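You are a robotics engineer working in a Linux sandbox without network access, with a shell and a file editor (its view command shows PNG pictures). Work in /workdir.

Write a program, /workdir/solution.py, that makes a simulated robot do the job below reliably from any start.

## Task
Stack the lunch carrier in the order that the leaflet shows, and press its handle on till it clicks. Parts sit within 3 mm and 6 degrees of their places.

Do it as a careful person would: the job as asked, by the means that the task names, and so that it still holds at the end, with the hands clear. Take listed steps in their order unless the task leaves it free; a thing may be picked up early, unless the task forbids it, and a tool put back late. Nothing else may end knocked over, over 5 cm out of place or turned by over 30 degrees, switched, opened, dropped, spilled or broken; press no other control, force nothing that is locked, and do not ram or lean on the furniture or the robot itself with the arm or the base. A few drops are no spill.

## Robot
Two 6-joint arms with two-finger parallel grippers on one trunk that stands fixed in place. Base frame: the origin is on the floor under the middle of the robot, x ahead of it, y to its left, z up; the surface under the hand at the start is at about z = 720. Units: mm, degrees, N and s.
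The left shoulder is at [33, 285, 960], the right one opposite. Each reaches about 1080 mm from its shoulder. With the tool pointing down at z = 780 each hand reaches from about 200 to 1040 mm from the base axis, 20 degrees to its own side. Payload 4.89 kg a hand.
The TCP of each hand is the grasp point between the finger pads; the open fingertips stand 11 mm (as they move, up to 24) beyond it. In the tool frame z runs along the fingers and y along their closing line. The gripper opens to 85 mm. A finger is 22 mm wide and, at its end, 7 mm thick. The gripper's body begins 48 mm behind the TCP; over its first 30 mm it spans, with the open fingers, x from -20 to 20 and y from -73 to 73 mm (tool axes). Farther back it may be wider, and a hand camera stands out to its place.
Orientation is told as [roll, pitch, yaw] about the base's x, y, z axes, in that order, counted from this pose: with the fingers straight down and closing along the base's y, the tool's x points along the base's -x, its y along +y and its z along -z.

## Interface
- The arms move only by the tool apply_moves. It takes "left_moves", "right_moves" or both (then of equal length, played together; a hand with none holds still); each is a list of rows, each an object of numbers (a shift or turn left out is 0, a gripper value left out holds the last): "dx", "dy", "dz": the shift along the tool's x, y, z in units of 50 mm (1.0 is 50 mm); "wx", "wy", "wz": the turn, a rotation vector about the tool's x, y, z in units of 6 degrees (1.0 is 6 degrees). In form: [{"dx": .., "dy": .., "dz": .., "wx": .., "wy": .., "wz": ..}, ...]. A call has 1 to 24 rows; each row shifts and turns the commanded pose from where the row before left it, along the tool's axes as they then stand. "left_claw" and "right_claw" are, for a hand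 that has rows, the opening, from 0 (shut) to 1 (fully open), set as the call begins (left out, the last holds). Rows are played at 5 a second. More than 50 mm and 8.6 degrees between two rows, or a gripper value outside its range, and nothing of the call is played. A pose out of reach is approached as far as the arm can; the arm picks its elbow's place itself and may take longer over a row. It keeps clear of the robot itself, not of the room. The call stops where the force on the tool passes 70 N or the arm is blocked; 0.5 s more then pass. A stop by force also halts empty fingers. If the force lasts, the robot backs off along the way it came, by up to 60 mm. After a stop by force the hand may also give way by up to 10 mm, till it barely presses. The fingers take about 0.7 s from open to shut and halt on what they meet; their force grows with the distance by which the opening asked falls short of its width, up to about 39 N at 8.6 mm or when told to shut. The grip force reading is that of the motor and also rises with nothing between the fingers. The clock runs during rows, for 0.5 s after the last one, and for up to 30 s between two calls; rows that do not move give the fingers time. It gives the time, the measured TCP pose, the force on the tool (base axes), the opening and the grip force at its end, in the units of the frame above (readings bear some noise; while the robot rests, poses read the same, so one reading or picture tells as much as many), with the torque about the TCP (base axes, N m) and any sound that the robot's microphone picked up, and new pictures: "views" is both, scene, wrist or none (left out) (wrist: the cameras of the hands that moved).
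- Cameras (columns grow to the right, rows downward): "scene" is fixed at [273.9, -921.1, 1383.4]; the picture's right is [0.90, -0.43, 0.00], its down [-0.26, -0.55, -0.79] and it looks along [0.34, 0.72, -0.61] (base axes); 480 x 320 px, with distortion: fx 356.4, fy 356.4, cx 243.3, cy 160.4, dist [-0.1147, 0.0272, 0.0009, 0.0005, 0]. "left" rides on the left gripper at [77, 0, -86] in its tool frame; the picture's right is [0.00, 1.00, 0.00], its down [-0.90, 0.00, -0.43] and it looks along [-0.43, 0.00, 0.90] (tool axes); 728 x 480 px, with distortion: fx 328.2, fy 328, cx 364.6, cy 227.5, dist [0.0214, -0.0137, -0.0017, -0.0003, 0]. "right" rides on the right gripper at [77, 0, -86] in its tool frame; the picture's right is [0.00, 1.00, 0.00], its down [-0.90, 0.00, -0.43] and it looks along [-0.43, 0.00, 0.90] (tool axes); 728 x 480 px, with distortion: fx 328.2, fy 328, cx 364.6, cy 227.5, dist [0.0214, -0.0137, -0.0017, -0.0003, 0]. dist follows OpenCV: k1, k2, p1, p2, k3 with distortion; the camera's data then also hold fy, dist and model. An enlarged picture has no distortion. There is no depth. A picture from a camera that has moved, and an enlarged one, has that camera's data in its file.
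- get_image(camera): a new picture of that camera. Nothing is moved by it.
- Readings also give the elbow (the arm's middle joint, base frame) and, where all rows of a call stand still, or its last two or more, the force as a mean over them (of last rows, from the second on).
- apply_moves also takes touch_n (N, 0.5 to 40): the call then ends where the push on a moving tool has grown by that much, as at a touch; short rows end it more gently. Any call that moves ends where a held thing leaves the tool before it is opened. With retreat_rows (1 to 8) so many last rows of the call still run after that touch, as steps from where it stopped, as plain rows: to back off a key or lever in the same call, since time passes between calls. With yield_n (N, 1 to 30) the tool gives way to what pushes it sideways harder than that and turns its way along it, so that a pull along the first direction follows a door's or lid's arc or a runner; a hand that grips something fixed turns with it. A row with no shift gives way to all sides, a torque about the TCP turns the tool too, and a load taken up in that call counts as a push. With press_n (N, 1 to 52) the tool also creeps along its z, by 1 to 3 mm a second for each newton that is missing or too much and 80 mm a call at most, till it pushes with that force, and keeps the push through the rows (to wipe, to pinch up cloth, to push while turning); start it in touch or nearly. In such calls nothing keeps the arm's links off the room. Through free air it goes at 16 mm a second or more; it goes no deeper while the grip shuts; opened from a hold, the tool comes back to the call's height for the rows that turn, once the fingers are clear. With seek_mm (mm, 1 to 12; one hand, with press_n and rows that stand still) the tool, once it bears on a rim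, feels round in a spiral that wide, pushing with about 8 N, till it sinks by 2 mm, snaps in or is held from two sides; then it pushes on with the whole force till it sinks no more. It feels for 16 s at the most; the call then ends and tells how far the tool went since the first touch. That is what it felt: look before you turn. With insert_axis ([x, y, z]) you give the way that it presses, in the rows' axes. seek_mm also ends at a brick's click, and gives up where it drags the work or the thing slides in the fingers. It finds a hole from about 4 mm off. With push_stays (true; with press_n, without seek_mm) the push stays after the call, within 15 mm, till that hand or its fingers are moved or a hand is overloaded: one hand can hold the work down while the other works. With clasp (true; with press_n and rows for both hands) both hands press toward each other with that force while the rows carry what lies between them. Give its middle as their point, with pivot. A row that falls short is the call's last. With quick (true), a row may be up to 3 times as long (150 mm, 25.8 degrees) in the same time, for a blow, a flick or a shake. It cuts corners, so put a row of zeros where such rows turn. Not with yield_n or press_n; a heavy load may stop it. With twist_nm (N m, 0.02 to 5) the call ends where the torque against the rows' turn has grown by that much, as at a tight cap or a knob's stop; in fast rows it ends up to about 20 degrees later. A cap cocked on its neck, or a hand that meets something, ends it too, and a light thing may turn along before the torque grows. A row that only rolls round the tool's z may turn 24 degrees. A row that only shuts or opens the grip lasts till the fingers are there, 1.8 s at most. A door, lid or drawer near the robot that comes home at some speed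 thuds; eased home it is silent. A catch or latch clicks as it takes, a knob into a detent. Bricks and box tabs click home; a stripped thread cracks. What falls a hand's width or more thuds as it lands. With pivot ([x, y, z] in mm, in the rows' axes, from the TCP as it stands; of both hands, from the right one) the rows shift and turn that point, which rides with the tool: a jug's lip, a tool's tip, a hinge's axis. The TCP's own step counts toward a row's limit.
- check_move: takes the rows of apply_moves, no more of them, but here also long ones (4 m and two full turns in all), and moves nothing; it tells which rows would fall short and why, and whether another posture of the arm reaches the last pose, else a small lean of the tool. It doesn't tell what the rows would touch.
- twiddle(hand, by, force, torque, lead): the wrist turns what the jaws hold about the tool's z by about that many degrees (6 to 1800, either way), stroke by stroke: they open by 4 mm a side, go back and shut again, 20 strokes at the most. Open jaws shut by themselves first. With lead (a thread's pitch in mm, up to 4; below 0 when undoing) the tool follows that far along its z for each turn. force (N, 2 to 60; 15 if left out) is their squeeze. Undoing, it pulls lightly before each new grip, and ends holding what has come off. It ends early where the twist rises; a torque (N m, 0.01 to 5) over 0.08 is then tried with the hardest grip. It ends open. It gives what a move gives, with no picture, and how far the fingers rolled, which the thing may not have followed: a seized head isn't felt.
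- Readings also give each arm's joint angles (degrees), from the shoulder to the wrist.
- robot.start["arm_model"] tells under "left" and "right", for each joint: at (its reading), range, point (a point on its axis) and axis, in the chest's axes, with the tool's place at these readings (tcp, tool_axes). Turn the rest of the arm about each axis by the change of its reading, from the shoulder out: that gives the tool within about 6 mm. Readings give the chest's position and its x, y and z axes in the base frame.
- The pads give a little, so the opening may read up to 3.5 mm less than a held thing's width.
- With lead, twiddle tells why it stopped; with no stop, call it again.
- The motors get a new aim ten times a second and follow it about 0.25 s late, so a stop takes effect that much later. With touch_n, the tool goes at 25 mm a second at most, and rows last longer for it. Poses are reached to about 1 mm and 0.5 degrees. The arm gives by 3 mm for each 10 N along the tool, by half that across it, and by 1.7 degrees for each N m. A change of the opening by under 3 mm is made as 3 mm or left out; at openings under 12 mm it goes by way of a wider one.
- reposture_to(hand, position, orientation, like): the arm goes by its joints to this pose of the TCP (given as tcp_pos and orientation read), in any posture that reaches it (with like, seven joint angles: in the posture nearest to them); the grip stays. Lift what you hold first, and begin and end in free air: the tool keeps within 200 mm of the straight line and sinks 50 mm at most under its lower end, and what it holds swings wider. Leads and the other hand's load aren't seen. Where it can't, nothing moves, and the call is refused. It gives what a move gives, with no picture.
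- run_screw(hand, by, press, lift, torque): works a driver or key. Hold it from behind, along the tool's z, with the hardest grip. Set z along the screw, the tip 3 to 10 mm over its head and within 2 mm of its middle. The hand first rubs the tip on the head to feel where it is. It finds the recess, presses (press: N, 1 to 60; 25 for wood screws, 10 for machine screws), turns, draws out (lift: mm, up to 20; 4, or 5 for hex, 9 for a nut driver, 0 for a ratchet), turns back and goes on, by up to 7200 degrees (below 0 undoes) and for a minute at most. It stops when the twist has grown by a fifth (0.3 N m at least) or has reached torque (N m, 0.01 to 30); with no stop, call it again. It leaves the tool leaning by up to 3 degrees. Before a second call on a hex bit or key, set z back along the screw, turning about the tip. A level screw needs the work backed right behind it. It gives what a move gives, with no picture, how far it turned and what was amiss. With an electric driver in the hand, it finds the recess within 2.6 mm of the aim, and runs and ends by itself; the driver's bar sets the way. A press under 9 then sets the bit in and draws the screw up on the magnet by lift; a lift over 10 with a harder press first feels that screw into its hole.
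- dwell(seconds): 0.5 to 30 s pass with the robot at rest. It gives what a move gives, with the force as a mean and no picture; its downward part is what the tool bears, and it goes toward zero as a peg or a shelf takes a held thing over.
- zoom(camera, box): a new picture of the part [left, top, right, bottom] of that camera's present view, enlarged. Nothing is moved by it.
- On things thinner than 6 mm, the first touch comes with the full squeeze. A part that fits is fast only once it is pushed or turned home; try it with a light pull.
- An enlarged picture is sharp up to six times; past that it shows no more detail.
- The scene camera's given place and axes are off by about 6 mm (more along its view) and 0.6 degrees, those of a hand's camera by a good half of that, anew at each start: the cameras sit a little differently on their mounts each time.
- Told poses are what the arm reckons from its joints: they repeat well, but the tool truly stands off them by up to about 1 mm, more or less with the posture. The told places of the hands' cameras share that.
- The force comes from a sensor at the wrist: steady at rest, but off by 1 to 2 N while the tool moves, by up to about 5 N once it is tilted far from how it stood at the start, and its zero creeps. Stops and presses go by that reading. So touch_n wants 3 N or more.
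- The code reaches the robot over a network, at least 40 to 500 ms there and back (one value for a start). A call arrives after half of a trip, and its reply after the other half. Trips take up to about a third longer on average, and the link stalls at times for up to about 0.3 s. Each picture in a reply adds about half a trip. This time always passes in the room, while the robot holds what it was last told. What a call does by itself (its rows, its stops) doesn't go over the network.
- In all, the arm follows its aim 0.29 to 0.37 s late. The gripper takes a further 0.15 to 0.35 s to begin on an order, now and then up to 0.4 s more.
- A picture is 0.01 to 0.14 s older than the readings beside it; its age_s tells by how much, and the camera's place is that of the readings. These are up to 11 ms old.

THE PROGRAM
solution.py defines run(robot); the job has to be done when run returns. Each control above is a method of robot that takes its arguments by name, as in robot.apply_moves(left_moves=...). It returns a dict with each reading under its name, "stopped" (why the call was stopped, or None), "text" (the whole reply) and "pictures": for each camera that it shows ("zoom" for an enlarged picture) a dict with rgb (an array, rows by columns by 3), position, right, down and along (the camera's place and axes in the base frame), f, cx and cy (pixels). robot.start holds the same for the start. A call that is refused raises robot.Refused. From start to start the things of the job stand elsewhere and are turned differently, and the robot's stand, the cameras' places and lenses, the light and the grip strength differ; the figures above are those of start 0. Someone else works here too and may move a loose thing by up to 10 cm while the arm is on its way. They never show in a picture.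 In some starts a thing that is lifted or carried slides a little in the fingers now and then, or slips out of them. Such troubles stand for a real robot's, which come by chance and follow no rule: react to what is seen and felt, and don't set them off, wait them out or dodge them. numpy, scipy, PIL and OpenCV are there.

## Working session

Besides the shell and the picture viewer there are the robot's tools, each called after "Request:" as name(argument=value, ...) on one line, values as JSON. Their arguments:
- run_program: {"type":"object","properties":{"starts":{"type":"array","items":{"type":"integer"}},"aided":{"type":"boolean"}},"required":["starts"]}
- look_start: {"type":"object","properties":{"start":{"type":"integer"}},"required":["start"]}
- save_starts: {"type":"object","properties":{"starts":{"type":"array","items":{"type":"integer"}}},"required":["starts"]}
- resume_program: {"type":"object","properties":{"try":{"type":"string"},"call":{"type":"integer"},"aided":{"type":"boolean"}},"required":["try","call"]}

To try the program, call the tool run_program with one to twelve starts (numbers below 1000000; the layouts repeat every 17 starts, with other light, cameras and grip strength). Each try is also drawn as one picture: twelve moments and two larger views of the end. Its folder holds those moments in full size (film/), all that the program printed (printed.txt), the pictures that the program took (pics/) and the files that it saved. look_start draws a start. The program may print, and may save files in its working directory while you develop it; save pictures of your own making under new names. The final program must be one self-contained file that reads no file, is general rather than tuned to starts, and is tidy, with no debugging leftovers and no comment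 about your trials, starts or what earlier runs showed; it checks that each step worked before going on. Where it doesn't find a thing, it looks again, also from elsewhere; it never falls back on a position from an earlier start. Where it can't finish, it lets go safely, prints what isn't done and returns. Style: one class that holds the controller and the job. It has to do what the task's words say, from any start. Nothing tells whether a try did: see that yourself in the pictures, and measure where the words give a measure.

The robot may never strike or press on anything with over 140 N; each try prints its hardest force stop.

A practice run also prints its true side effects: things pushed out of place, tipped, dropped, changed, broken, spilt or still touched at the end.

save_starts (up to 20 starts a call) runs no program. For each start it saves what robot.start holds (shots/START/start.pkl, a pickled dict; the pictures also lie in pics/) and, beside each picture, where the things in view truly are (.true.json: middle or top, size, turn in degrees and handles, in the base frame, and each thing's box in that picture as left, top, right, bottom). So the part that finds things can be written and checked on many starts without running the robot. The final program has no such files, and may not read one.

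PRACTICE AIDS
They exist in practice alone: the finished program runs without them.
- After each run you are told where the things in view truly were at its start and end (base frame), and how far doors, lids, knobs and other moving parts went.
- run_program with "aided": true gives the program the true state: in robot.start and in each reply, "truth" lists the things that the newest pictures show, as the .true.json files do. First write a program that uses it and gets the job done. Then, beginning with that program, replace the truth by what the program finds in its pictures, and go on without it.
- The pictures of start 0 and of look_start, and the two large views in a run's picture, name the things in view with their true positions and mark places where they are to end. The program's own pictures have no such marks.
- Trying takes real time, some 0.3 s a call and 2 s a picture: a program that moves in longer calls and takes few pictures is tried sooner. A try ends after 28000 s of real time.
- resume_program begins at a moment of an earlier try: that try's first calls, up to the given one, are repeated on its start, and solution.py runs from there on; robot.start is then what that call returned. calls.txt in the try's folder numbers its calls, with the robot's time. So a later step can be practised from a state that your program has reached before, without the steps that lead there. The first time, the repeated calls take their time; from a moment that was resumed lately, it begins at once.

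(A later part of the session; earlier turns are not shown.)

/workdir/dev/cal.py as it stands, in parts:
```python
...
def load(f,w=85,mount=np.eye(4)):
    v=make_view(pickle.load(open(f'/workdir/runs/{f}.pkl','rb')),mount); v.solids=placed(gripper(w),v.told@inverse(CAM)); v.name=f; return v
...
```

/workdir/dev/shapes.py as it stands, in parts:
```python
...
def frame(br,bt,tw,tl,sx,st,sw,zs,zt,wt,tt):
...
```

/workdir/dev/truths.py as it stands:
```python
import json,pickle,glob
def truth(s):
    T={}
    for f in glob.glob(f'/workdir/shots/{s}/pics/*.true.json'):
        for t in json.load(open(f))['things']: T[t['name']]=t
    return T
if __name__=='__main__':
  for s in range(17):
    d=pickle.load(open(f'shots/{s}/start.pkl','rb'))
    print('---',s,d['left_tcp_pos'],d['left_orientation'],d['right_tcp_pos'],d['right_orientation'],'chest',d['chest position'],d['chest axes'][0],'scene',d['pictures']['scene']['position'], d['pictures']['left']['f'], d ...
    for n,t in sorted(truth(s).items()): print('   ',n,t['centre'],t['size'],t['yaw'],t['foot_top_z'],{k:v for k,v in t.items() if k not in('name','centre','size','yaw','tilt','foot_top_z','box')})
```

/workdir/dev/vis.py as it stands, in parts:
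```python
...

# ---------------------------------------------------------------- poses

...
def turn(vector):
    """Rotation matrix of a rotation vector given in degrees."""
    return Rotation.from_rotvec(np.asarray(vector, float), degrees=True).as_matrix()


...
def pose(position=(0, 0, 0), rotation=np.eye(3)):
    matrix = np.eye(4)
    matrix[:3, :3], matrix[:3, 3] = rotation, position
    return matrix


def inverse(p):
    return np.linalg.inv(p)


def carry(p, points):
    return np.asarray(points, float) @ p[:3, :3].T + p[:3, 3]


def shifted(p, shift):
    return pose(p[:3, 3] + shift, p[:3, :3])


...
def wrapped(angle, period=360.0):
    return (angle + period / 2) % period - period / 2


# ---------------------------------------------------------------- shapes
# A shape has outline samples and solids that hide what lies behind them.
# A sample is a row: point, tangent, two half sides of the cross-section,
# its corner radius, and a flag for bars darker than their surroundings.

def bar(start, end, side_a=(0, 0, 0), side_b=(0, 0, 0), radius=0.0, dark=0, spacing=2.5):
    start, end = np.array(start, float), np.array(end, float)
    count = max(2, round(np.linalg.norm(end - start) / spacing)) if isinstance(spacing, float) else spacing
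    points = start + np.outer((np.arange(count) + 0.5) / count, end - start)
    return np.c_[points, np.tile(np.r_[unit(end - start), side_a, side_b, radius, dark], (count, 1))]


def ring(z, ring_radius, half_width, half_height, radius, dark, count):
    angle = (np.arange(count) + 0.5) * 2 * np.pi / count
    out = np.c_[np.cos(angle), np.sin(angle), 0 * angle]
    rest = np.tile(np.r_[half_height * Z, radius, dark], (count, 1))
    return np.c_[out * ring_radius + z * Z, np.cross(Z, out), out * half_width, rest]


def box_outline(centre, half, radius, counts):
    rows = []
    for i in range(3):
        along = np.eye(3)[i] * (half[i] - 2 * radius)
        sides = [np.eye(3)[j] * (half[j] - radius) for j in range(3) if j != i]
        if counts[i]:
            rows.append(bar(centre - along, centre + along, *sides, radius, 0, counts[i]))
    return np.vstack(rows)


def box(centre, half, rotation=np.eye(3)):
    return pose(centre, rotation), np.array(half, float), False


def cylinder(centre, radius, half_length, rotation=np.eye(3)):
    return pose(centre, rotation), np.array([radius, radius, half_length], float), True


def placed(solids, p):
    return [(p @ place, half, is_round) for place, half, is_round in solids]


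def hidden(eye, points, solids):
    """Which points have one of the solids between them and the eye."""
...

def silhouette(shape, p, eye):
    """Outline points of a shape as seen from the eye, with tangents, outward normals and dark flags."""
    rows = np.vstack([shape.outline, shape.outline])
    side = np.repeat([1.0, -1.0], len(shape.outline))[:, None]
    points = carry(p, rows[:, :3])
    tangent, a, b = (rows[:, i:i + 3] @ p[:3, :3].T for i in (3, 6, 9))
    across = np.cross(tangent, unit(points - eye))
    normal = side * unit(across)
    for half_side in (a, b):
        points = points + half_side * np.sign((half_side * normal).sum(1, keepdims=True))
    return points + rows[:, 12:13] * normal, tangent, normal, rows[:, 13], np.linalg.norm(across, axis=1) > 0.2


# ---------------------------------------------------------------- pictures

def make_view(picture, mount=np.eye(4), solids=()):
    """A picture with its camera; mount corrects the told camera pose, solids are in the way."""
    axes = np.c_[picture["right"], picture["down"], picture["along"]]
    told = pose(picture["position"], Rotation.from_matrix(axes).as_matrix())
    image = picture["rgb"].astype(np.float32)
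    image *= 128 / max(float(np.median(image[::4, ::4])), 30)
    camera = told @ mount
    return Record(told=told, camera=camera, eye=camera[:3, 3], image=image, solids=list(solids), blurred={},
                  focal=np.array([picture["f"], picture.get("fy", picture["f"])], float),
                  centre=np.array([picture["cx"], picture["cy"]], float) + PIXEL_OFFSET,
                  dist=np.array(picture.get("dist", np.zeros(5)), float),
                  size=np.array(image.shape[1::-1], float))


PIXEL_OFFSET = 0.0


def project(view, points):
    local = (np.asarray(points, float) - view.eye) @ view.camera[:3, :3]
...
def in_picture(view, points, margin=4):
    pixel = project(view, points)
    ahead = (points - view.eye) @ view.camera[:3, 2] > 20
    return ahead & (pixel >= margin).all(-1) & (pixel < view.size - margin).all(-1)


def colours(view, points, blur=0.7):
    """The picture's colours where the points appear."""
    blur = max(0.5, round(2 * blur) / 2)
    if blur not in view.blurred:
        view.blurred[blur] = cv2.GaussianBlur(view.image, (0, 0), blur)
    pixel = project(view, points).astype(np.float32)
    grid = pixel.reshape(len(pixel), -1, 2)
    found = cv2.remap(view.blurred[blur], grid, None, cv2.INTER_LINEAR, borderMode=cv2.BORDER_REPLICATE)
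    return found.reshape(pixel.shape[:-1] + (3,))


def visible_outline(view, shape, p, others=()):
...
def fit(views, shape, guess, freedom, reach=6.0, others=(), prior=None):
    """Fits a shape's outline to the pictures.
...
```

View /workdir/dev/m.png

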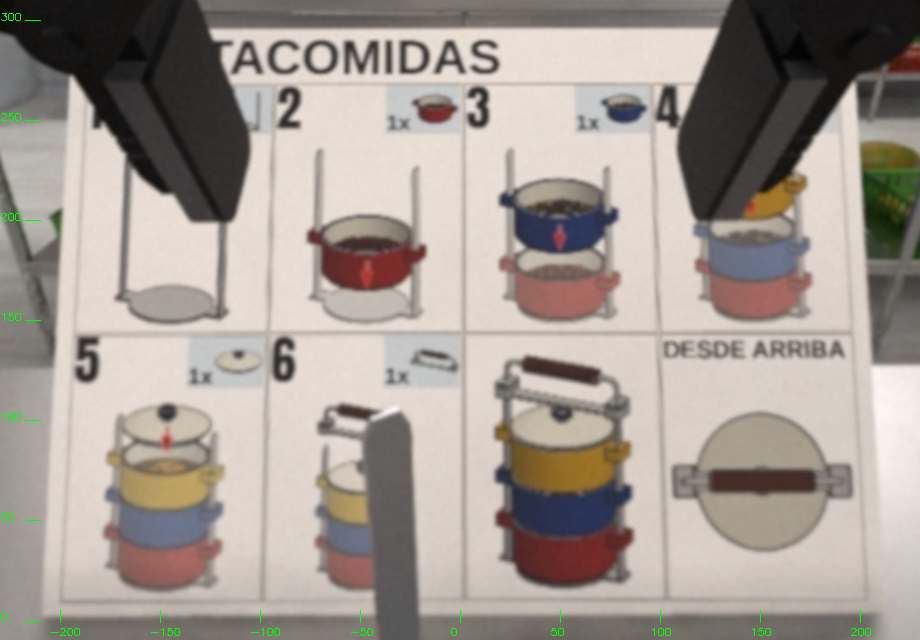

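```bash
mkdir -p /workdir/src; cd /workdir/src; cat > a_head.py <<'E'
"""Stacks the lunch carrier in the order of its leaflet and presses the handle on.

Lengths are in mm, angles in degrees, poses are 4x4 matrices in the base frame.
"""
from itertools import product
from types import SimpleNamespace as Record

import cv2
import numpy as np
from scipy.optimize import least_squares
from scipy.spatial.transform import Rotation

X, Y, Z = np.eye(3)
TABLE = 720.0

E
python3 - <<'E'
s=open('/workdir/dev/vis.py').read()
s=s[s.index('# ---------------------------------------------------------------- poses'):]
s=s.replace(" + PIXEL_OFFSET","").replace("PIXEL_OFFSET = 0.0\n\n\n","")
i=s.index('# ---------------------------------------------------------------- pictures')
geo,pic=s[:i],s[i:]
geo=geo.replace('''def bar(start, end, side_a=(0, 0, 0), side_b=(0, 0, 0), radius=0.0, dark=0, spacing=2.5):
    start, end = np.array(start, float), np.array(end, float)
    count = max(2, round(np.linalg.norm(end - start) / spacing)) if isinstance(spacing, float) else spacing
''','''def bar(start, end, count, side_a=(0, 0, 0), side_b=(0, 0, 0), radius=0.0, dark=0):
    start, end = np.array(start, float), np.array(end, float)
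''').replace("def ring(z, ring_radius, half_width, half_height, radius, dark, count):","def ring(z, ring_radius, count, half_width=0.0, half_height=0.0, radius=0.0, dark=0):")
geo=geo.replace("bar(centre - along, centre + along, *sides, radius, 0, counts[i])","bar(centre - along, centre + along, counts[i], *sides, radius)")
geo=geo.replace('''def box(centre''','''def moved_outline(rows, p):
    vectors = rows[:, 3:12].reshape(-1, 3) @ p[:3, :3].T
    return np.c_[carry(p, rows[:, :3]), vectors.reshape(-1, 9), rows[:, 12:]]


def both_ends(rows):
    rows = np.vstack(rows)
    return np.vstack([rows, moved_outline(rows, HALF_TURN)])


def box(centre''')
geo=geo.replace('''def silhouette(''','''def distances(points, solids):
    """Each point's distance to the nearest of the solids."""
    nearest = np.full(len(points), 1e3)
    for place, half, is_round in solids:
        local = np.abs((points - place[:3, 3]) @ place[:3, :3])
        beyond = local - half
        if is_round:
            beyond = np.c_[np.hypot(local[:, 0], local[:, 1]) - half[0], beyond[:, 2]]
        distance = np.linalg.norm(np.maximum(beyond, 0), axis=1) + np.minimum(beyond.max(1), 0)
        nearest = np.minimum(nearest, distance)
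    return nearest


def silhouette(''')
geo=geo.replace('''

# ---------------------------------------------------------------- shapes''','''

def standing(x, y, yaw=0.0, z=TABLE):
    return pose([x, y, z], turn(yaw * Z))


def lean(p):
    """How far the pose's z axis is off the vertical."""
    return np.degrees(np.arccos(min(1.0, p[2, 2])))


HALF_TURN = pose(rotation=turn(180 * Z))


# ---------------------------------------------------------------- shapes''')
open('b_geo.py','w').write(geo); open('d_pic.py','w').write(pic+"\n\n")
E
cat > c_parts.py <<'E'
# ---------------------------------------------------------------- the things of the job
# Origins lie in the middle of the underside; x runs through the ears, straps or sockets.
# "coarse" and "marks" are sparse templates that find a thing's place and its turn.

STRAP_OFFSET = 65.5
STRAP_TOP = 198.0
BASE_TOP = 3.0
TIN_HEIGHT = 54.6
TIN_WALL = 53.6
EAR_BOTTOM = 34.4
NESTING = 5.0
GRIP_HEIGHT = 39.9
CROSSBAR_HEIGHT = 3.4
SOCKET_DEPTH = 13.0
HUES = {"red": 2.0, "yellow": 45.0, "blue": 222.0}


def tin_shape():
    centre, half = np.array([65.6, 0, 41.0]), np.array([9.6, 13.4, 6.55])
    ear = [box_outline(centre, half, 0.9, (8, 12, 4))]
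    for side in (1, -1):
        ear.append(bar([STRAP_OFFSET + 2.45 * side, -7, 47.75], [STRAP_OFFSET + 2.45 * side, 7, 47.75], 4))
        ear.append(bar([STRAP_OFFSET - 1.5, 7.95 * side, 47.75], [STRAP_OFFSET + 1.5, 7.95 * side, 47.75], 2))
    marks = [bar([75, -11, 47], [75, 11, 47], 6), bar([59, 13.4, 47], [73, 13.4, 47], 4),
             bar([59, -13.4, 47], [73, -13.4, 47], 4)]
    return Record(outline=np.vstack([ring(53.7, TIN_WALL, 140, 1.6, 0.65, 0.2, dark=1), both_ends(ear)]),
                  solids=[cylinder([0, 0, 28.2], 55.1, 23.3), box(centre, half - 0.5),
                          box(centre * [-1, 1, 1], half - 0.5)],
                  coarse=np.vstack([ring(54, 55.3, 20), ring(54, 51.9, 19)]), marks=both_ends(marks))


def frame_shape():
    x = STRAP_OFFSET
    end = [bar([53, 0, 1.2], [70, 0, 1.2], 7, 11.3 * Y, 1.2 * Z), bar([66, -10, 1.2], [66, 10, 1.2], 8, 5 * X, 1.2 * Z),
           bar([x, 0, 10], [x, 0, 189], 50, 1.45 * X, 6.9 * Y), bar([x, -2.8, 197], [x, 2.8, 197], 5, 0.65 * X, Z)]
    marks = [bar([x, -3, STRAP_TOP], [x, 3, STRAP_TOP], 1)]
    solids = [cylinder([0, 0, 1.2], 51.0, 1.7), box([0, 0, 1.2], [71, 11.3, 1.7])]
    for side in (1, -1):
        end.append(bar([x, 6.55 * side, 191.4], [x, 3.6 * side, 197.3], 4, 1.05 * X))
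        marks.append(bar([x, 6.9 * side, 10], [x, 6.9 * side, 189], 14))
        solids += [box([x * side, 0, 95.4], [1.45, 6.9, 95.4]), box([x * side, 0, 191], [0.65, 3.8, 6])]
    return Record(outline=np.vstack([ring(1.2, 51.0, 100, 0, 1.2), both_ends(end)]), solids=solids,
                  coarse=ring(2, 51.0, 36), marks=both_ends(marks))


def lid_shape():
    return Record(outline=np.vstack([ring(6.95, 52.7, 120, 2.5, 0, 0.5), ring(25.4, 8.7, 40, 2, 4.4, 1, dark=1)]),
                  solids=[cylinder([0, 0, 6.95], 55.3, 1.5), cylinder([0, 0, 25.4], 11.2, 5.4)],
                  coarse=np.vstack([ring(7, 55.7, 28), ring(26, 12.3, 10)]), marks=None)


def handle_shape():
    along_x = turn(90 * Y)
    centre, half = np.array([65.5, 0, 9.0]), np.array([8.4, 13.2, 9.0])
    end = [box_outline(centre, half, 1.0, (6, 9, 6)),
           bar([47, 0, GRIP_HEIGHT], [57, 0, GRIP_HEIGHT], 4, radius=2.9),
           bar([STRAP_OFFSET, 0, 19], [STRAP_OFFSET, 0, 31], 5, radius=2.9),
           moved_outline(ring(42.3, 6.7, 16, 1, 0.5, 1.5, dark=1), pose(GRIP_HEIGHT * Z, along_x))]
    middle = [bar([-41, 0, GRIP_HEIGHT], [41, 0, GRIP_HEIGHT], 36, radius=9.2, dark=1),
              bar([-54, 0, CROSSBAR_HEIGHT], [54, 0, CROSSBAR_HEIGHT], 36, 8 * Y, 1.2 * Z)]
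    solids = [cylinder(GRIP_HEIGHT * Z, 9.0, 43.8, along_x), box(CROSSBAR_HEIGHT * Z, [58, 8, 1.2])]
    for side in (1, -1):
        solids += [box(centre * [side, 1, 1], half - 0.5), cylinder([STRAP_OFFSET * side, 0, 26], 2.7, 11),
                   cylinder([53 * side, 0, GRIP_HEIGHT], 2.7, 9, along_x)]
    coarse = both_ends([bar([-42, 9.8, 0], [42, 9.8, 0], 9), bar([44.3, -6, 0], [44.3, 6, 0], 3)])
    return Record(outline=np.vstack(middle + [both_ends(end)]), solids=solids, coarse=coarse, marks=None)


LEAFLET_FACE = pose(rotation=np.c_[-Y, turn(30 * Y) @ Z, turn(30 * Y) @ -X])


def leaflet_shape():
    """The origin is the middle of the bottom edge, and the board leans back towards +x."""
    border = [bar([-205, 3, 0], [205, 3, 0], 50), bar([-205, 303, 0], [205, 303, 0], 20),
              bar([210, 6, 0], [210, 300, 0], 25), bar([-210, 6, 0], [-210, 300, 0], 25)]
    grid = [bar([x, 12, 0], [x, 270, 0], 16, radius=0.8, dark=1) for x in (-101, 0, 101)]
    grid.append(bar([-200, 142, 0], [200, 142, 0], 25, radius=0.8, dark=1))
    outline = moved_outline(np.vstack(border + grid), LEAFLET_FACE)
    return Record(outline=outline, solids=placed([box([0, 152, -6], [208, 149, 3])], LEAFLET_FACE),
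                  coarse=outline[::3], marks=None)


TIN, FRAME, LID, HANDLE, LEAFLET = tin_shape(), frame_shape(), lid_shape(), handle_shape(), leaflet_shape()
HANDLE_ON_ITS_SIDE = pose(9.3 * Z, turn(100 * X)) @ pose(-GRIP_HEIGHT * Z)

FINGERS_DOWN = np.diag([-1.0, 1.0, -1.0])
CAMERA = pose([77, 0, -86], np.c_[Y, turn(-25.57 * Y) @ -X, turn(-25.57 * Y) @ Z])


def fingertip(opening):
    """How far the fingertips stand beyond the TCP."""
    return float(np.interp(opening, [0, 25, 50, 70, 85], [24, 23.5, 20.5, 16, 11]))


def gripper_solids(opening):
    tip = fingertip(opening)
    solids = [box([0, 0, -80], [20, 75, 42])]
    for side in (1, -1):
        solids += [box([0, side * (opening / 2 + 7), tip - 25], [12.5, 8.5, 26]),
                   box([0, side * (opening / 2 + 16), tip - 55], [17, 19, 17])]
    return solids


E
cat > e_find.py <<'E'
# ---------------------------------------------------------------- finding things

ON_TABLE = (20, 20, 1.5, 0.15, 0.15, 10)


def edge_field(view):
    """The edge direction at each pixel as a doubled angle, up to 1 long, and 0 where the hand is."""
    if view.field is None:
        image = cv2.GaussianBlur(view.image, (0, 0), 1.0)
        slope = cv2.Sobel(image, -1, 1, 0) + 1j * cv2.Sobel(image, -1, 0, 1)
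        slope *= 47 / (image.mean(2, keepdims=True) + 60)
        energy = (np.abs(slope) ** 2).mean(2)
        field = (slope ** 2).mean(2) / (energy + max(4.0, 9 * np.quantile(energy, 0.35)))
        rows, columns = np.mgrid[:image.shape[0]:4, :image.shape[1]:4]
        rays = np.c_[(np.c_[columns.ravel(), rows.ravel()] - view.centre) / view.focal, np.ones(rows.size)]
        free = ~hidden(view.eye, carry(view.camera, 200 * rays), view.solids).reshape(rows.shape)
        field *= np.kron(free, np.ones((4, 4)))[:field.shape[0], :field.shape[1]]
        field[[0, -1]], field[:, [0, -1]] = 0, 0
        view.field = field.astype(np.complex64)
    return view.field


def match_template(view, template, spots, yaw):
    """How well the picture's edges follow a template at each of the spots."""
    field, rotation = edge_field(view), turn(yaw * Z)
    total = np.zeros(len(spots))
    for point, tangent in zip(template[:, :3] @ rotation.T, template[:, 3:6] @ rotation.T):
        pixel = project(view, spots + point)
        way = (project(view, spots + (point + tangent)) - pixel) @ [1, 1j]
        column, row = np.clip(np.rint(pixel), 0, view.size - 1).astype(int).T
        total -= (field[row, column] * np.conj(way) ** 2).real / (np.abs(way) ** 2 + 1e-9)
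    return total / len(template)


def spots_in(low, high, z, step):
    x, y = np.meshgrid(np.arange(low[0], high[0] + step, step), np.arange(low[1], high[1] + step, step))
    return np.c_[x.ravel(), y.ravel(), np.full(x.size, z)]


def best_places(view, template, spots, yaws, count, least):
    """The best matches of a template that lie apart from each other, as poses."""
    if not len(spots):
        return []
    scores = np.array([match_template(view, template, spots, yaw) for yaw in yaws])
    best, found = scores.max(0), []
    while len(found) < count and best.max() > least:
        i = best.argmax()
        found.append(pose(spots[i], turn(yaws[scores[:, i].argmax()] * Z)))
        best[np.linalg.norm(spots - spots[i], axis=1) < 30] = 0
    return found


def best_turns(view, shape, place, count=2):
    """The turns about a place at which a shape's marks show best."""
    if shape.marks is None:
        return [place]
    spots, yaws = spots_in(place[:2, 3] - 2, place[:2, 3] + 2, place[2, 3], 2), np.arange(0, 180, 1.5)
    scores, found = np.array([match_template(view, shape.marks, spots, yaw).max() for yaw in yaws]), []
    for _ in range(count):
        yaw = yaws[scores.argmax()]
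        found.append(place @ pose(rotation=turn(yaw * Z)))
        scores[np.abs(wrapped(yaws - yaw, 180)) < 10] = -1
    return found


def hue_saturation(view, rgb):
    """Hue and saturation of colours, with the cast of the picture's grey parts taken out."""
    sample = view.image[::6, ::6].reshape(-1, 3)
    grey = np.median(sample[sample.min(1) >= np.median(sample.min(1))], 0)
    balanced = (rgb * (grey.mean() / grey) / 255).astype(np.float32)
    hsv = cv2.cvtColor(balanced.reshape(-1, 1, 3), cv2.COLOR_RGB2HSV).reshape(rgb.shape)
    return hsv[..., 0], hsv[..., 1]


def seen_colours(views, p, points):
    """Hue, saturation and brightness at those of a thing's points that are in sight."""
    points, found = carry(p, points), [np.zeros((0, 3))]
    for view in views:
        seen = points[in_picture(view, points) & ~hidden(view.eye, points, view.solids)]
        if len(seen):
            rgb = colours(view, seen)
            found.append(np.c_[(*hue_saturation(view, rgb), rgb.mean(1))])
    return np.vstack(found)


def tin_colour(views, p):
    ears = [[x, y, 47.5] for x in (-72, -66, 66, 72) for y in (-10.5, 10.5)]
    hue, saturation, _ = seen_colours(views, p, ears).T
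    for name, wanted in HUES.items():
        if len(hue) and np.mean((np.abs(wrapped(hue - wanted)) < 20) & (saturation > 0.35)) >= 0.6:
            return name
    return None


def looks_like_lid(views, p):
    knob = seen_colours(views, p, ring(31, 4, 6)[:, :3])
    top = seen_colours(views, p, ring(11, 40, 12)[:, :3])
    return len(knob) > 0 and len(top) > 0 and np.median(top[:, 1]) < 0.3 and \
        np.median(knob[:, 2]) < 0.7 * np.median(top[:, 2])


def is_wood(hue, saturation):
    return (np.abs(wrapped(hue - 14)) < 22) & (saturation > 0.22)


def guesses(view, shape, low, high, taken):
    """Poses at which a shape may rest on the table between two corners, clear of the taken solids."""
    def spots(z, step):
        grid = spots_in(low, high, z, step)
        return grid[in_picture(view, grid, -20) & (distances(grid + 10 * Z, taken) > 5)]

    if shape is LEAFLET:
        return best_places(view, shape.coarse, spots(TABLE, 4), np.arange(-9, 10, 1.5), 2, 0.12)
    if shape is not HANDLE:
        places = best_places(view, shape.coarse, spots(TABLE, 2.5), [0], 4, 0.2)
        return [p for place in places for p in best_turns(view, shape, place)]
    found = []
    for rests in ([np.eye(4)], [HANDLE_ON_ITS_SIDE, HALF_TURN @ HANDLE_ON_ITS_SIDE]):
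        height = carry(rests[0], GRIP_HEIGHT * Z)[2]
        grid = spots(TABLE + height, 2.5)
        if len(grid):
            grid = grid[is_wood(*hue_saturation(view, colours(view, grid[None], 2)[0]))]
        for place in best_places(view, shape.coarse, grid, np.arange(0, 180, 4), 2, 0.3):
            found += [shifted(place, -height * Z) @ rest for rest in rests]
    return found


def search(views, shape, low, high, others=(), freedom=ON_TABLE):
    """Fits of a shape in the pictures, the best first, each with the view that shows it."""
    found = []
    for view in views:
        for guess in guesses(view, shape, low, high, others):
            result = fit([view], shape, guess, freedom, 5.0, others)
            result.view = view
            result.merit = result.support * min(1.0, result.seen / (0.9 * len(shape.outline)))
            found.append(result)
    return sorted(found, key=lambda result: -result.merit)


E
sed -i 's/solids=list(solids), blurred={},/solids=list(solids), blurred={}, field=None,/' d_pic.py
cat > ../dev/lib.py <<'E'
import glob,pickle,json,sys,time
exec(''.join(open(f).read() for f in sorted(glob.glob('/workdir/src/[a-e]_*.py'))))
np.set_printoptions(precision=2,suppress=True,linewidth=170)
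def draw(view,shape,p,others=(),im=None,col=(0,255,0)):
    if im is None: im=np.clip(view.image[...,::-1],0,255).astype(np.uint8).copy()
    o=visible_outline(view,shape,p,others)
    for u in project(view,o.points): cv2.circle(im,(int(round(u[0]*16)),int(round(u[1]*16))),12,col,-1,cv2.LINE_AA,4)
    return im
def grid(ims,nc,sc=.7,out='/workdir/dev/m.png'):
    W,H=int(728*sc),int(480*sc); ims=[cv2.resize(i,(W,H),interpolation=cv2.INTER_AREA) for i in ims]
    while len(ims)%nc: ims.append(ims[0]*0)
    cv2.imwrite(out,np.vstack([np.hstack(ims[i:i+nc]) for i in range(0,len(ims),nc)]))
E
cat > ../dev/t1.py <<'E'
from lib import *
from truths import truth
for s in map(int,sys.argv[1:]):
    d=pickle.load(open(f'../shots/{s}/start.pkl','rb')); T=truth(s); V=[]
    for h in('left','right'):
        v=make_view(d['pictures'][h]); v.solids=placed(gripper_solids(85),v.told@inverse(CAMERA)); V.append(v)
    print('---',s)
    for n,sh in dict(tin=TIN,lid=LID,frame=FRAME,handle=HANDLE,leaflet=LEAFLET).items():
        t=time.time(); F=search(V,sh,[350,-750],[1150,400],freedom=(20,20,6,.4,.4,10)); o=[];seen=[]
        for r in F:
            c=carry(r.pose,[0,0,25] if n=='handle' else [93,0,0] if n=='leaflet' else [0,0,0])
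            e=min([np.linalg.norm(c[:2]-t_['centre'][:2]) for k,t_ in T.items() if k.endswith(n)]+[999])
            if any(np.linalg.norm(c-q)<30 for q in seen): continue
            seen.append(c)
            o.append('%s%.2f/%.2f(%d)%s'%('*' if e<15 else '',r.merit,r.support,e,tin_colour([r.view],r.pose) if n=='tin' else looks_like_lid([r.view],r.pose) if n=='lid' else ''))
        print(n,'%.1fs'%(time.time()-t),*o[:5])
E
cd ../dev; python3 t1.py 0 1 2 8 10 14
```

```text
--- 0
tin 3.1s *0.68/0.68(1)yellow *0.62/0.62(7)blue 0.59/0.59(237)None *0.35/0.35(11)None 0.33/0.33(195)None
lid 0.8s *0.49/0.49(2)True 0.46/0.59(264)False 0.38/0.46(229)False 0.32/0.36(282)False 0.32/0.32(536)False
frame 4.8s *0.37/0.62(2) 0.34/0.34(367) 0.33/0.33(205) 0.29/0.29(281) 0.29/0.29(336)Traceback (most recent call last):
  File "/workdir/dev/t1.py", line 9, in <module>
    t=time.time(); F=search(V,sh,[350,-750],[1150,400],freedom=(20,20,6,.4,.4,10)); o=[];seen=[]
                     ~~~~~~^^^^^^^^^^^^^^^^^^^^^^^^^^^^^^^^^^^^^^^^^^^^^^^^^^^^^^^
  File "<string>", line 521, in search
  File "<string>", line 511, in guesses
  File "<string>", line 318, in colours
cv2.error: OpenCV(4.12.0) /io/opencv/modules/imgproc/src/imgwarp.cpp:1713: error: (-215:Assertion failed) dst.cols < SHRT_MAX && dst.rows < SHRT_MAX && src.cols < SHRT_MAX && src.rows < SHRT_MAX in function 'remap'
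```

```bash
cd /workdir/src; python3 - <<'E'
s=open('d_pic.py').read()
s=s.replace('''    grid = pixel.reshape(len(pixel), -1, 2)
''','''    count = pixel.size // 2
    grid = np.resize(pixel, (count // 256 + 1, 256, 2))
''').replace("return found.reshape(pixel.shape[:-1] + (3,))","return found.reshape(-1, 3)[:count].reshape(pixel.shape[:-1] + (3,))")
open('d_pic.py','w').write(s)
s=open('e_find.py').read()
s=s.replace('''        if len(grid):
            grid = grid[is_wood(*hue_saturation(view, colours(view, grid[None], 2)[0]))]
''','''        if len(grid):
            grid = grid[is_wood(*hue_saturation(view, colours(view, grid, 2)))]
''')
open('e_find.py','w').write(s)
E
cd ../dev; python3 t1.py 0 1 2 8 10 14
```

```text
--- 0
tin 3.2s *0.68/0.68(1)yellow *0.62/0.62(7)blue 0.59/0.59(237)None *0.35/0.35(11)None 0.33/0.33(195)None
lid 0.9s *0.49/0.49(2)True 0.46/0.59(264)False 0.38/0.46(229)False 0.32/0.36(282)False 0.32/0.32(536)False
frame 5.3s *0.37/0.62(2) 0.34/0.34(367) 0.33/0.33(205) 0.29/0.29(281) 0.29/0.29(336)
handle 1.9s *0.53/0.53(4) 0.43/0.43(18) 0.41/0.41(141) 0.41/0.41(358) 0.38/0.38(318)
leaflet 6.3s 0.32/0.58(103) *0.28/0.48(6) 0.24/0.24(676) 0.24/0.24(714)
--- 1
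tin 3.4s *0.82/0.82(2)blue *0.66/0.66(4)red 0.54/0.54(206)None 0.51/0.51(204)None 0.34/0.34(33)None
lid 0.9s 0.50/0.50(217)False 0.48/0.48(467)False *0.45/0.45(2)True 0.38/0.38(219)False 0.37/0.37(491)False
frame 5.1s *0.54/0.54(2) 0.40/0.41(351) 0.36/0.39(274) 0.36/0.36(261) 0.24/0.41(322)
handle 2.0s *0.51/0.51(1) 0.47/0.47(30) 0.39/0.39(41) 0.32/0.32(209) 0.29/0.29(248)
leaflet 6.9s 0.30/0.54(999) 0.29/0.54(999) 0.27/0.27(999) 0.23/0.23(999)
--- 2
tin 3.1s *0.68/0.68(2)None *0.64/0.64(5)None 0.52/0.52(259)None *0.42/0.42(13)red 0.38/0.38(307)None
lid 0.9s 0.54/0.54(707)False 0.49/0.50(471)False 0.46/0.46(281)False 0.43/0.45(477)False 0.42/0.45(619)False
frame 4.9s *0.61/0.61(4) 0.36/0.36(278) 0.36/0.36(186) 0.34/0.34(469) 0.34/0.34(447)
handle 2.0s 0.48/0.48(20) 0.45/0.45(29) 0.42/0.42(400) *0.42/0.42(11) 0.40/0.40(427)
leaflet 6.5s 0.54/0.70(999) 0.26/0.57(999) 0.19/0.19(999)
--- 8
tin 2.9s *0.79/0.79(5)blue *0.64/0.64(5)None 0.60/0.60(193)None 0.60/0.60(236)None 0.52/0.52(310)yellow
lid 0.7s *0.72/0.72(5)True 0.50/0.50(559)False 0.46/0.46(198)False 0.39/0.39(463)False 0.39/0.44(210)True
frame 4.6s *0.64/0.64(6) 0.50/0.50(246) 0.41/0.44(398) 0.39/0.39(420) 0.39/0.39(401)
handle 1.5s 0.40/0.40(503) 0.39/0.39(431) 0.37/0.37(363) 0.37/0.37(383) 0.35/0.35(428)
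leaflet 5.3s 0.65/0.65(107) *0.59/0.59(7) 0.46/0.46(207)
--- 10
tin 3.3s *0.63/0.63(4)None *0.62/0.62(4)None *0.61/0.61(4)None 0.54/0.54(233)None 0.28/0.31(103)None
lid 1.0s 0.62/0.62(221)False *0.51/0.51(6)True 0.38/0.38(290)False 0.36/0.36(379)False 0.33/0.33(186)False
frame 5.1s 0.40/0.40(264) 0.37/0.37(304) 0.35/0.35(264) 0.34/0.34(267) 0.34/0.34(183)
handle 1.6s 0.44/0.44(23) 0.36/0.36(26) 0.35/0.35(196) 0.34/0.34(546) 0.31/0.31(246)
leaflet 6.8s 0.40/0.64(999) 0.27/0.55(999) 0.24/0.24(999)
--- 14
tin 3.0s *0.67/0.67(5)None 0.66/0.66(236)None *0.62/0.62(5)None 0.57/0.57(267)None *0.57/0.57(2)None
lid 0.9s *0.63/0.64(6)True 0.35/0.35(246)False 0.31/0.33(689)True 0.31/0.31(238)False 0.30/0.30(434)False
frame 4.8s *0.66/0.66(7) 0.41/0.41(497) 0.37/0.37(223) 0.31/0.35(424) 0.30/0.30(288)
handle 1.9s *0.49/0.49(4) 0.40/0.40(243) 0.38/0.38(222) 0.37/0.37(199) 0.36/0.36(307)
leaflet 6.5s 0.33/0.58(106) *0.32/0.63(3)
```

```bash
cd /workdir/src; python3 - <<'E'
s=open('e_find.py').read()
s=s.replace('''def match_template(view, template, spots, yaw):
    """How well the picture's edges follow a template at each of the spots."""
    field, rotation = edge_field(view), turn(yaw * Z)
    total = np.zeros(len(spots))
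    for point, tangent in zip(template[:, :3] @ rotation.T, template[:, 3:6] @ rotation.T):
        pixel = project(view, spots + point)
        way = (project(view, spots + (point + tangent)) - pixel) @ [1, 1j]
        column, row = np.clip(np.rint(pixel), 0, view.size - 1).astype(int).T
        total -= (field[row, column] * np.conj(way) ** 2).real / (np.abs(way) ** 2 + 1e-9)
    return total / len(template)
''','''def agreement(view, points, tangents):
    """1 where an edge runs along the tangent at a point, -1 where it runs across, 0 where there is none."""
    pixel = project(view, points)
    way = (project(view, points + tangents) - pixel) @ [1, 1j]
    index = np.clip(np.rint(pixel), 0, view.size - 1).astype(int)
    return -(edge_field(view)[index[..., 1], index[..., 0]] * np.conj(way) ** 2).real / (np.abs(way) ** 2 + 1e-9)


def match_template(view, template, spots, yaw):
    """How well the picture's edges follow a template at each of the spots."""
    template = moved_outline(template, standing(0, 0, yaw, 0))
    parts = np.array_split(spots[:, None], len(spots) // 2000 + 1)
    return np.concatenate([agreement(view, part + template[:, :3], template[:, 3:6]).mean(1) for part in parts])


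def merit(view, shape, p, others=(), share=0.7):
    """How well a picture bears a pose out; it counts for less if under that share of the outline is in sight."""
    outline = visible_outline(view, shape, p, others)
    return agreement(view, outline.points, outline.tangent).sum() / max(len(outline.points), share * len(shape.outline))
''')
s=s.replace("result.merit = result.support * min(1.0, result.seen / (0.9 * len(shape.outline)))","result.merit = merit(view, shape, result.pose, others)")
open('e_find.py','w').write(s)
E
cd ../dev; python3 t1.py 0 2 8 10 14; cat > t2.py <<'E'
from lib import *
ims=[]
for s in(2,10,14):
    d=pickle.load(open(f'../shots/{s}/start.pkl','rb'))
    for h in('left','right'):
        v=make_view(d['pictures'][h]); v.solids=placed(gripper_solids(85),v.told@inverse(CAMERA)); im=None
        for r in search([v],TIN,[350,-750],[1150,400],freedom=(20,20,6,.4,.4,10))[:2]: im=draw(v,TIN,r.pose,im=im)
        ims.append(im)
grid(ims,3)
E
python3 t2.py
```

```text
--- 0
tin 1.3s *0.90/0.68(1)yellow *0.77/0.58(7)blue *0.60/0.35(11)None 0.56/0.56(237)None 0.24/0.33(195)None
lid 0.9s *0.98/0.49(2)True 0.61/0.59(264)False 0.56/0.32(536)False 0.52/0.37(275)False 0.48/0.46(229)False
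frame 1.1s *0.53/0.62(2) 0.39/0.37(264) 0.34/0.39(273) 0.24/0.33(338) 0.22/0.37(205)
handle 1.6s *0.62/0.53(4) 0.40/0.43(18) 0.38/0.26(133) 0.34/0.41(358) 0.22/0.38(318)
leaflet 8.9s *0.70/0.48(6) 0.45/0.58(103) 0.17/0.24(714) 0.15/0.24(676)
--- 2
tin 1.3s *0.91/0.60(5)yellow *0.83/0.49(2)None *0.76/0.37(13)None 0.48/0.52(259)None 0.33/0.38(307)None
lid 0.8s *0.98/0.39(0)True 0.68/0.54(707)False 0.66/0.50(471)False 0.65/0.46(281)False 0.40/0.45(619)False
frame 1.1s *0.84/0.61(4) 0.39/0.33(460) 0.30/0.36(186) 0.24/0.31(445) 0.24/0.33(251)
handle 1.7s *0.78/0.47(3) 0.32/0.40(427) 0.29/0.42(400) 0.22/0.34(38) 0.15/0.34(353)
leaflet 7.3s 0.81/0.70(999) 0.32/0.57(999) 0.13/0.19(999)
--- 8
tin 1.2s *0.92/0.79(5)blue *0.91/0.59(5)yellow 0.67/0.57(236)None 0.59/0.60(193)None 0.32/0.25(203)None
lid 0.8s *0.95/0.72(5)True 0.76/0.50(559)False 0.55/0.46(198)False 0.39/0.36(392)True 0.35/0.39(463)False
frame 1.0s *0.79/0.64(6) 0.48/0.46(241) 0.37/0.44(398) 0.26/0.28(339) 0.25/0.39(420)
handle 1.3s 0.30/0.32(523) 0.29/0.33(411) 0.19/0.39(431) 0.18/0.32(500) 0.12/0.35(428)
leaflet 5.6s *0.79/0.59(7) 0.68/0.65(107) 0.34/0.46(207)
--- 10
tin 1.5s *0.91/0.55(4)blue *0.90/0.56(4)red *0.86/0.61(4)yellow 0.57/0.54(233)None 0.43/0.31(103)None
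lid 1.0s *0.98/0.51(6)True 0.74/0.38(290)False 0.70/0.36(379)False 0.68/0.62(221)False 0.14/0.33(186)False
frame 1.3s *0.36/0.46(7) 0.34/0.35(264) 0.28/0.34(267) 0.26/0.35(264) 0.26/0.34(183)
handle 1.3s *0.47/0.43(6) 0.38/0.36(26) 0.21/0.21(635) 0.17/0.30(684) 0.17/0.35(196)
leaflet 7.6s 0.59/0.55(999) 0.58/0.64(999) 0.13/0.24(999)
--- 14
tin 1.3s *0.90/0.57(2)blue *0.88/0.65(5)yellow *0.85/0.60(5)red 0.63/0.57(267)None 0.62/0.66(236)None
lid 0.9s *0.97/0.52(4)True 0.68/0.35(246)False 0.57/0.30(434)False 0.51/0.33(689)True 0.36/0.28(414)False
frame 1.2s *0.78/0.66(7) 0.39/0.35(424) 0.37/0.36(220) 0.29/0.41(497) 0.25/0.25(267)
handle 1.8s *0.72/0.49(4) 0.27/0.34(248) 0.24/0.35(32) 0.17/0.38(222) 0.16/0.36(307)
leaflet 7.1s *0.59/0.63(3) 0.58/0.64(103)
```

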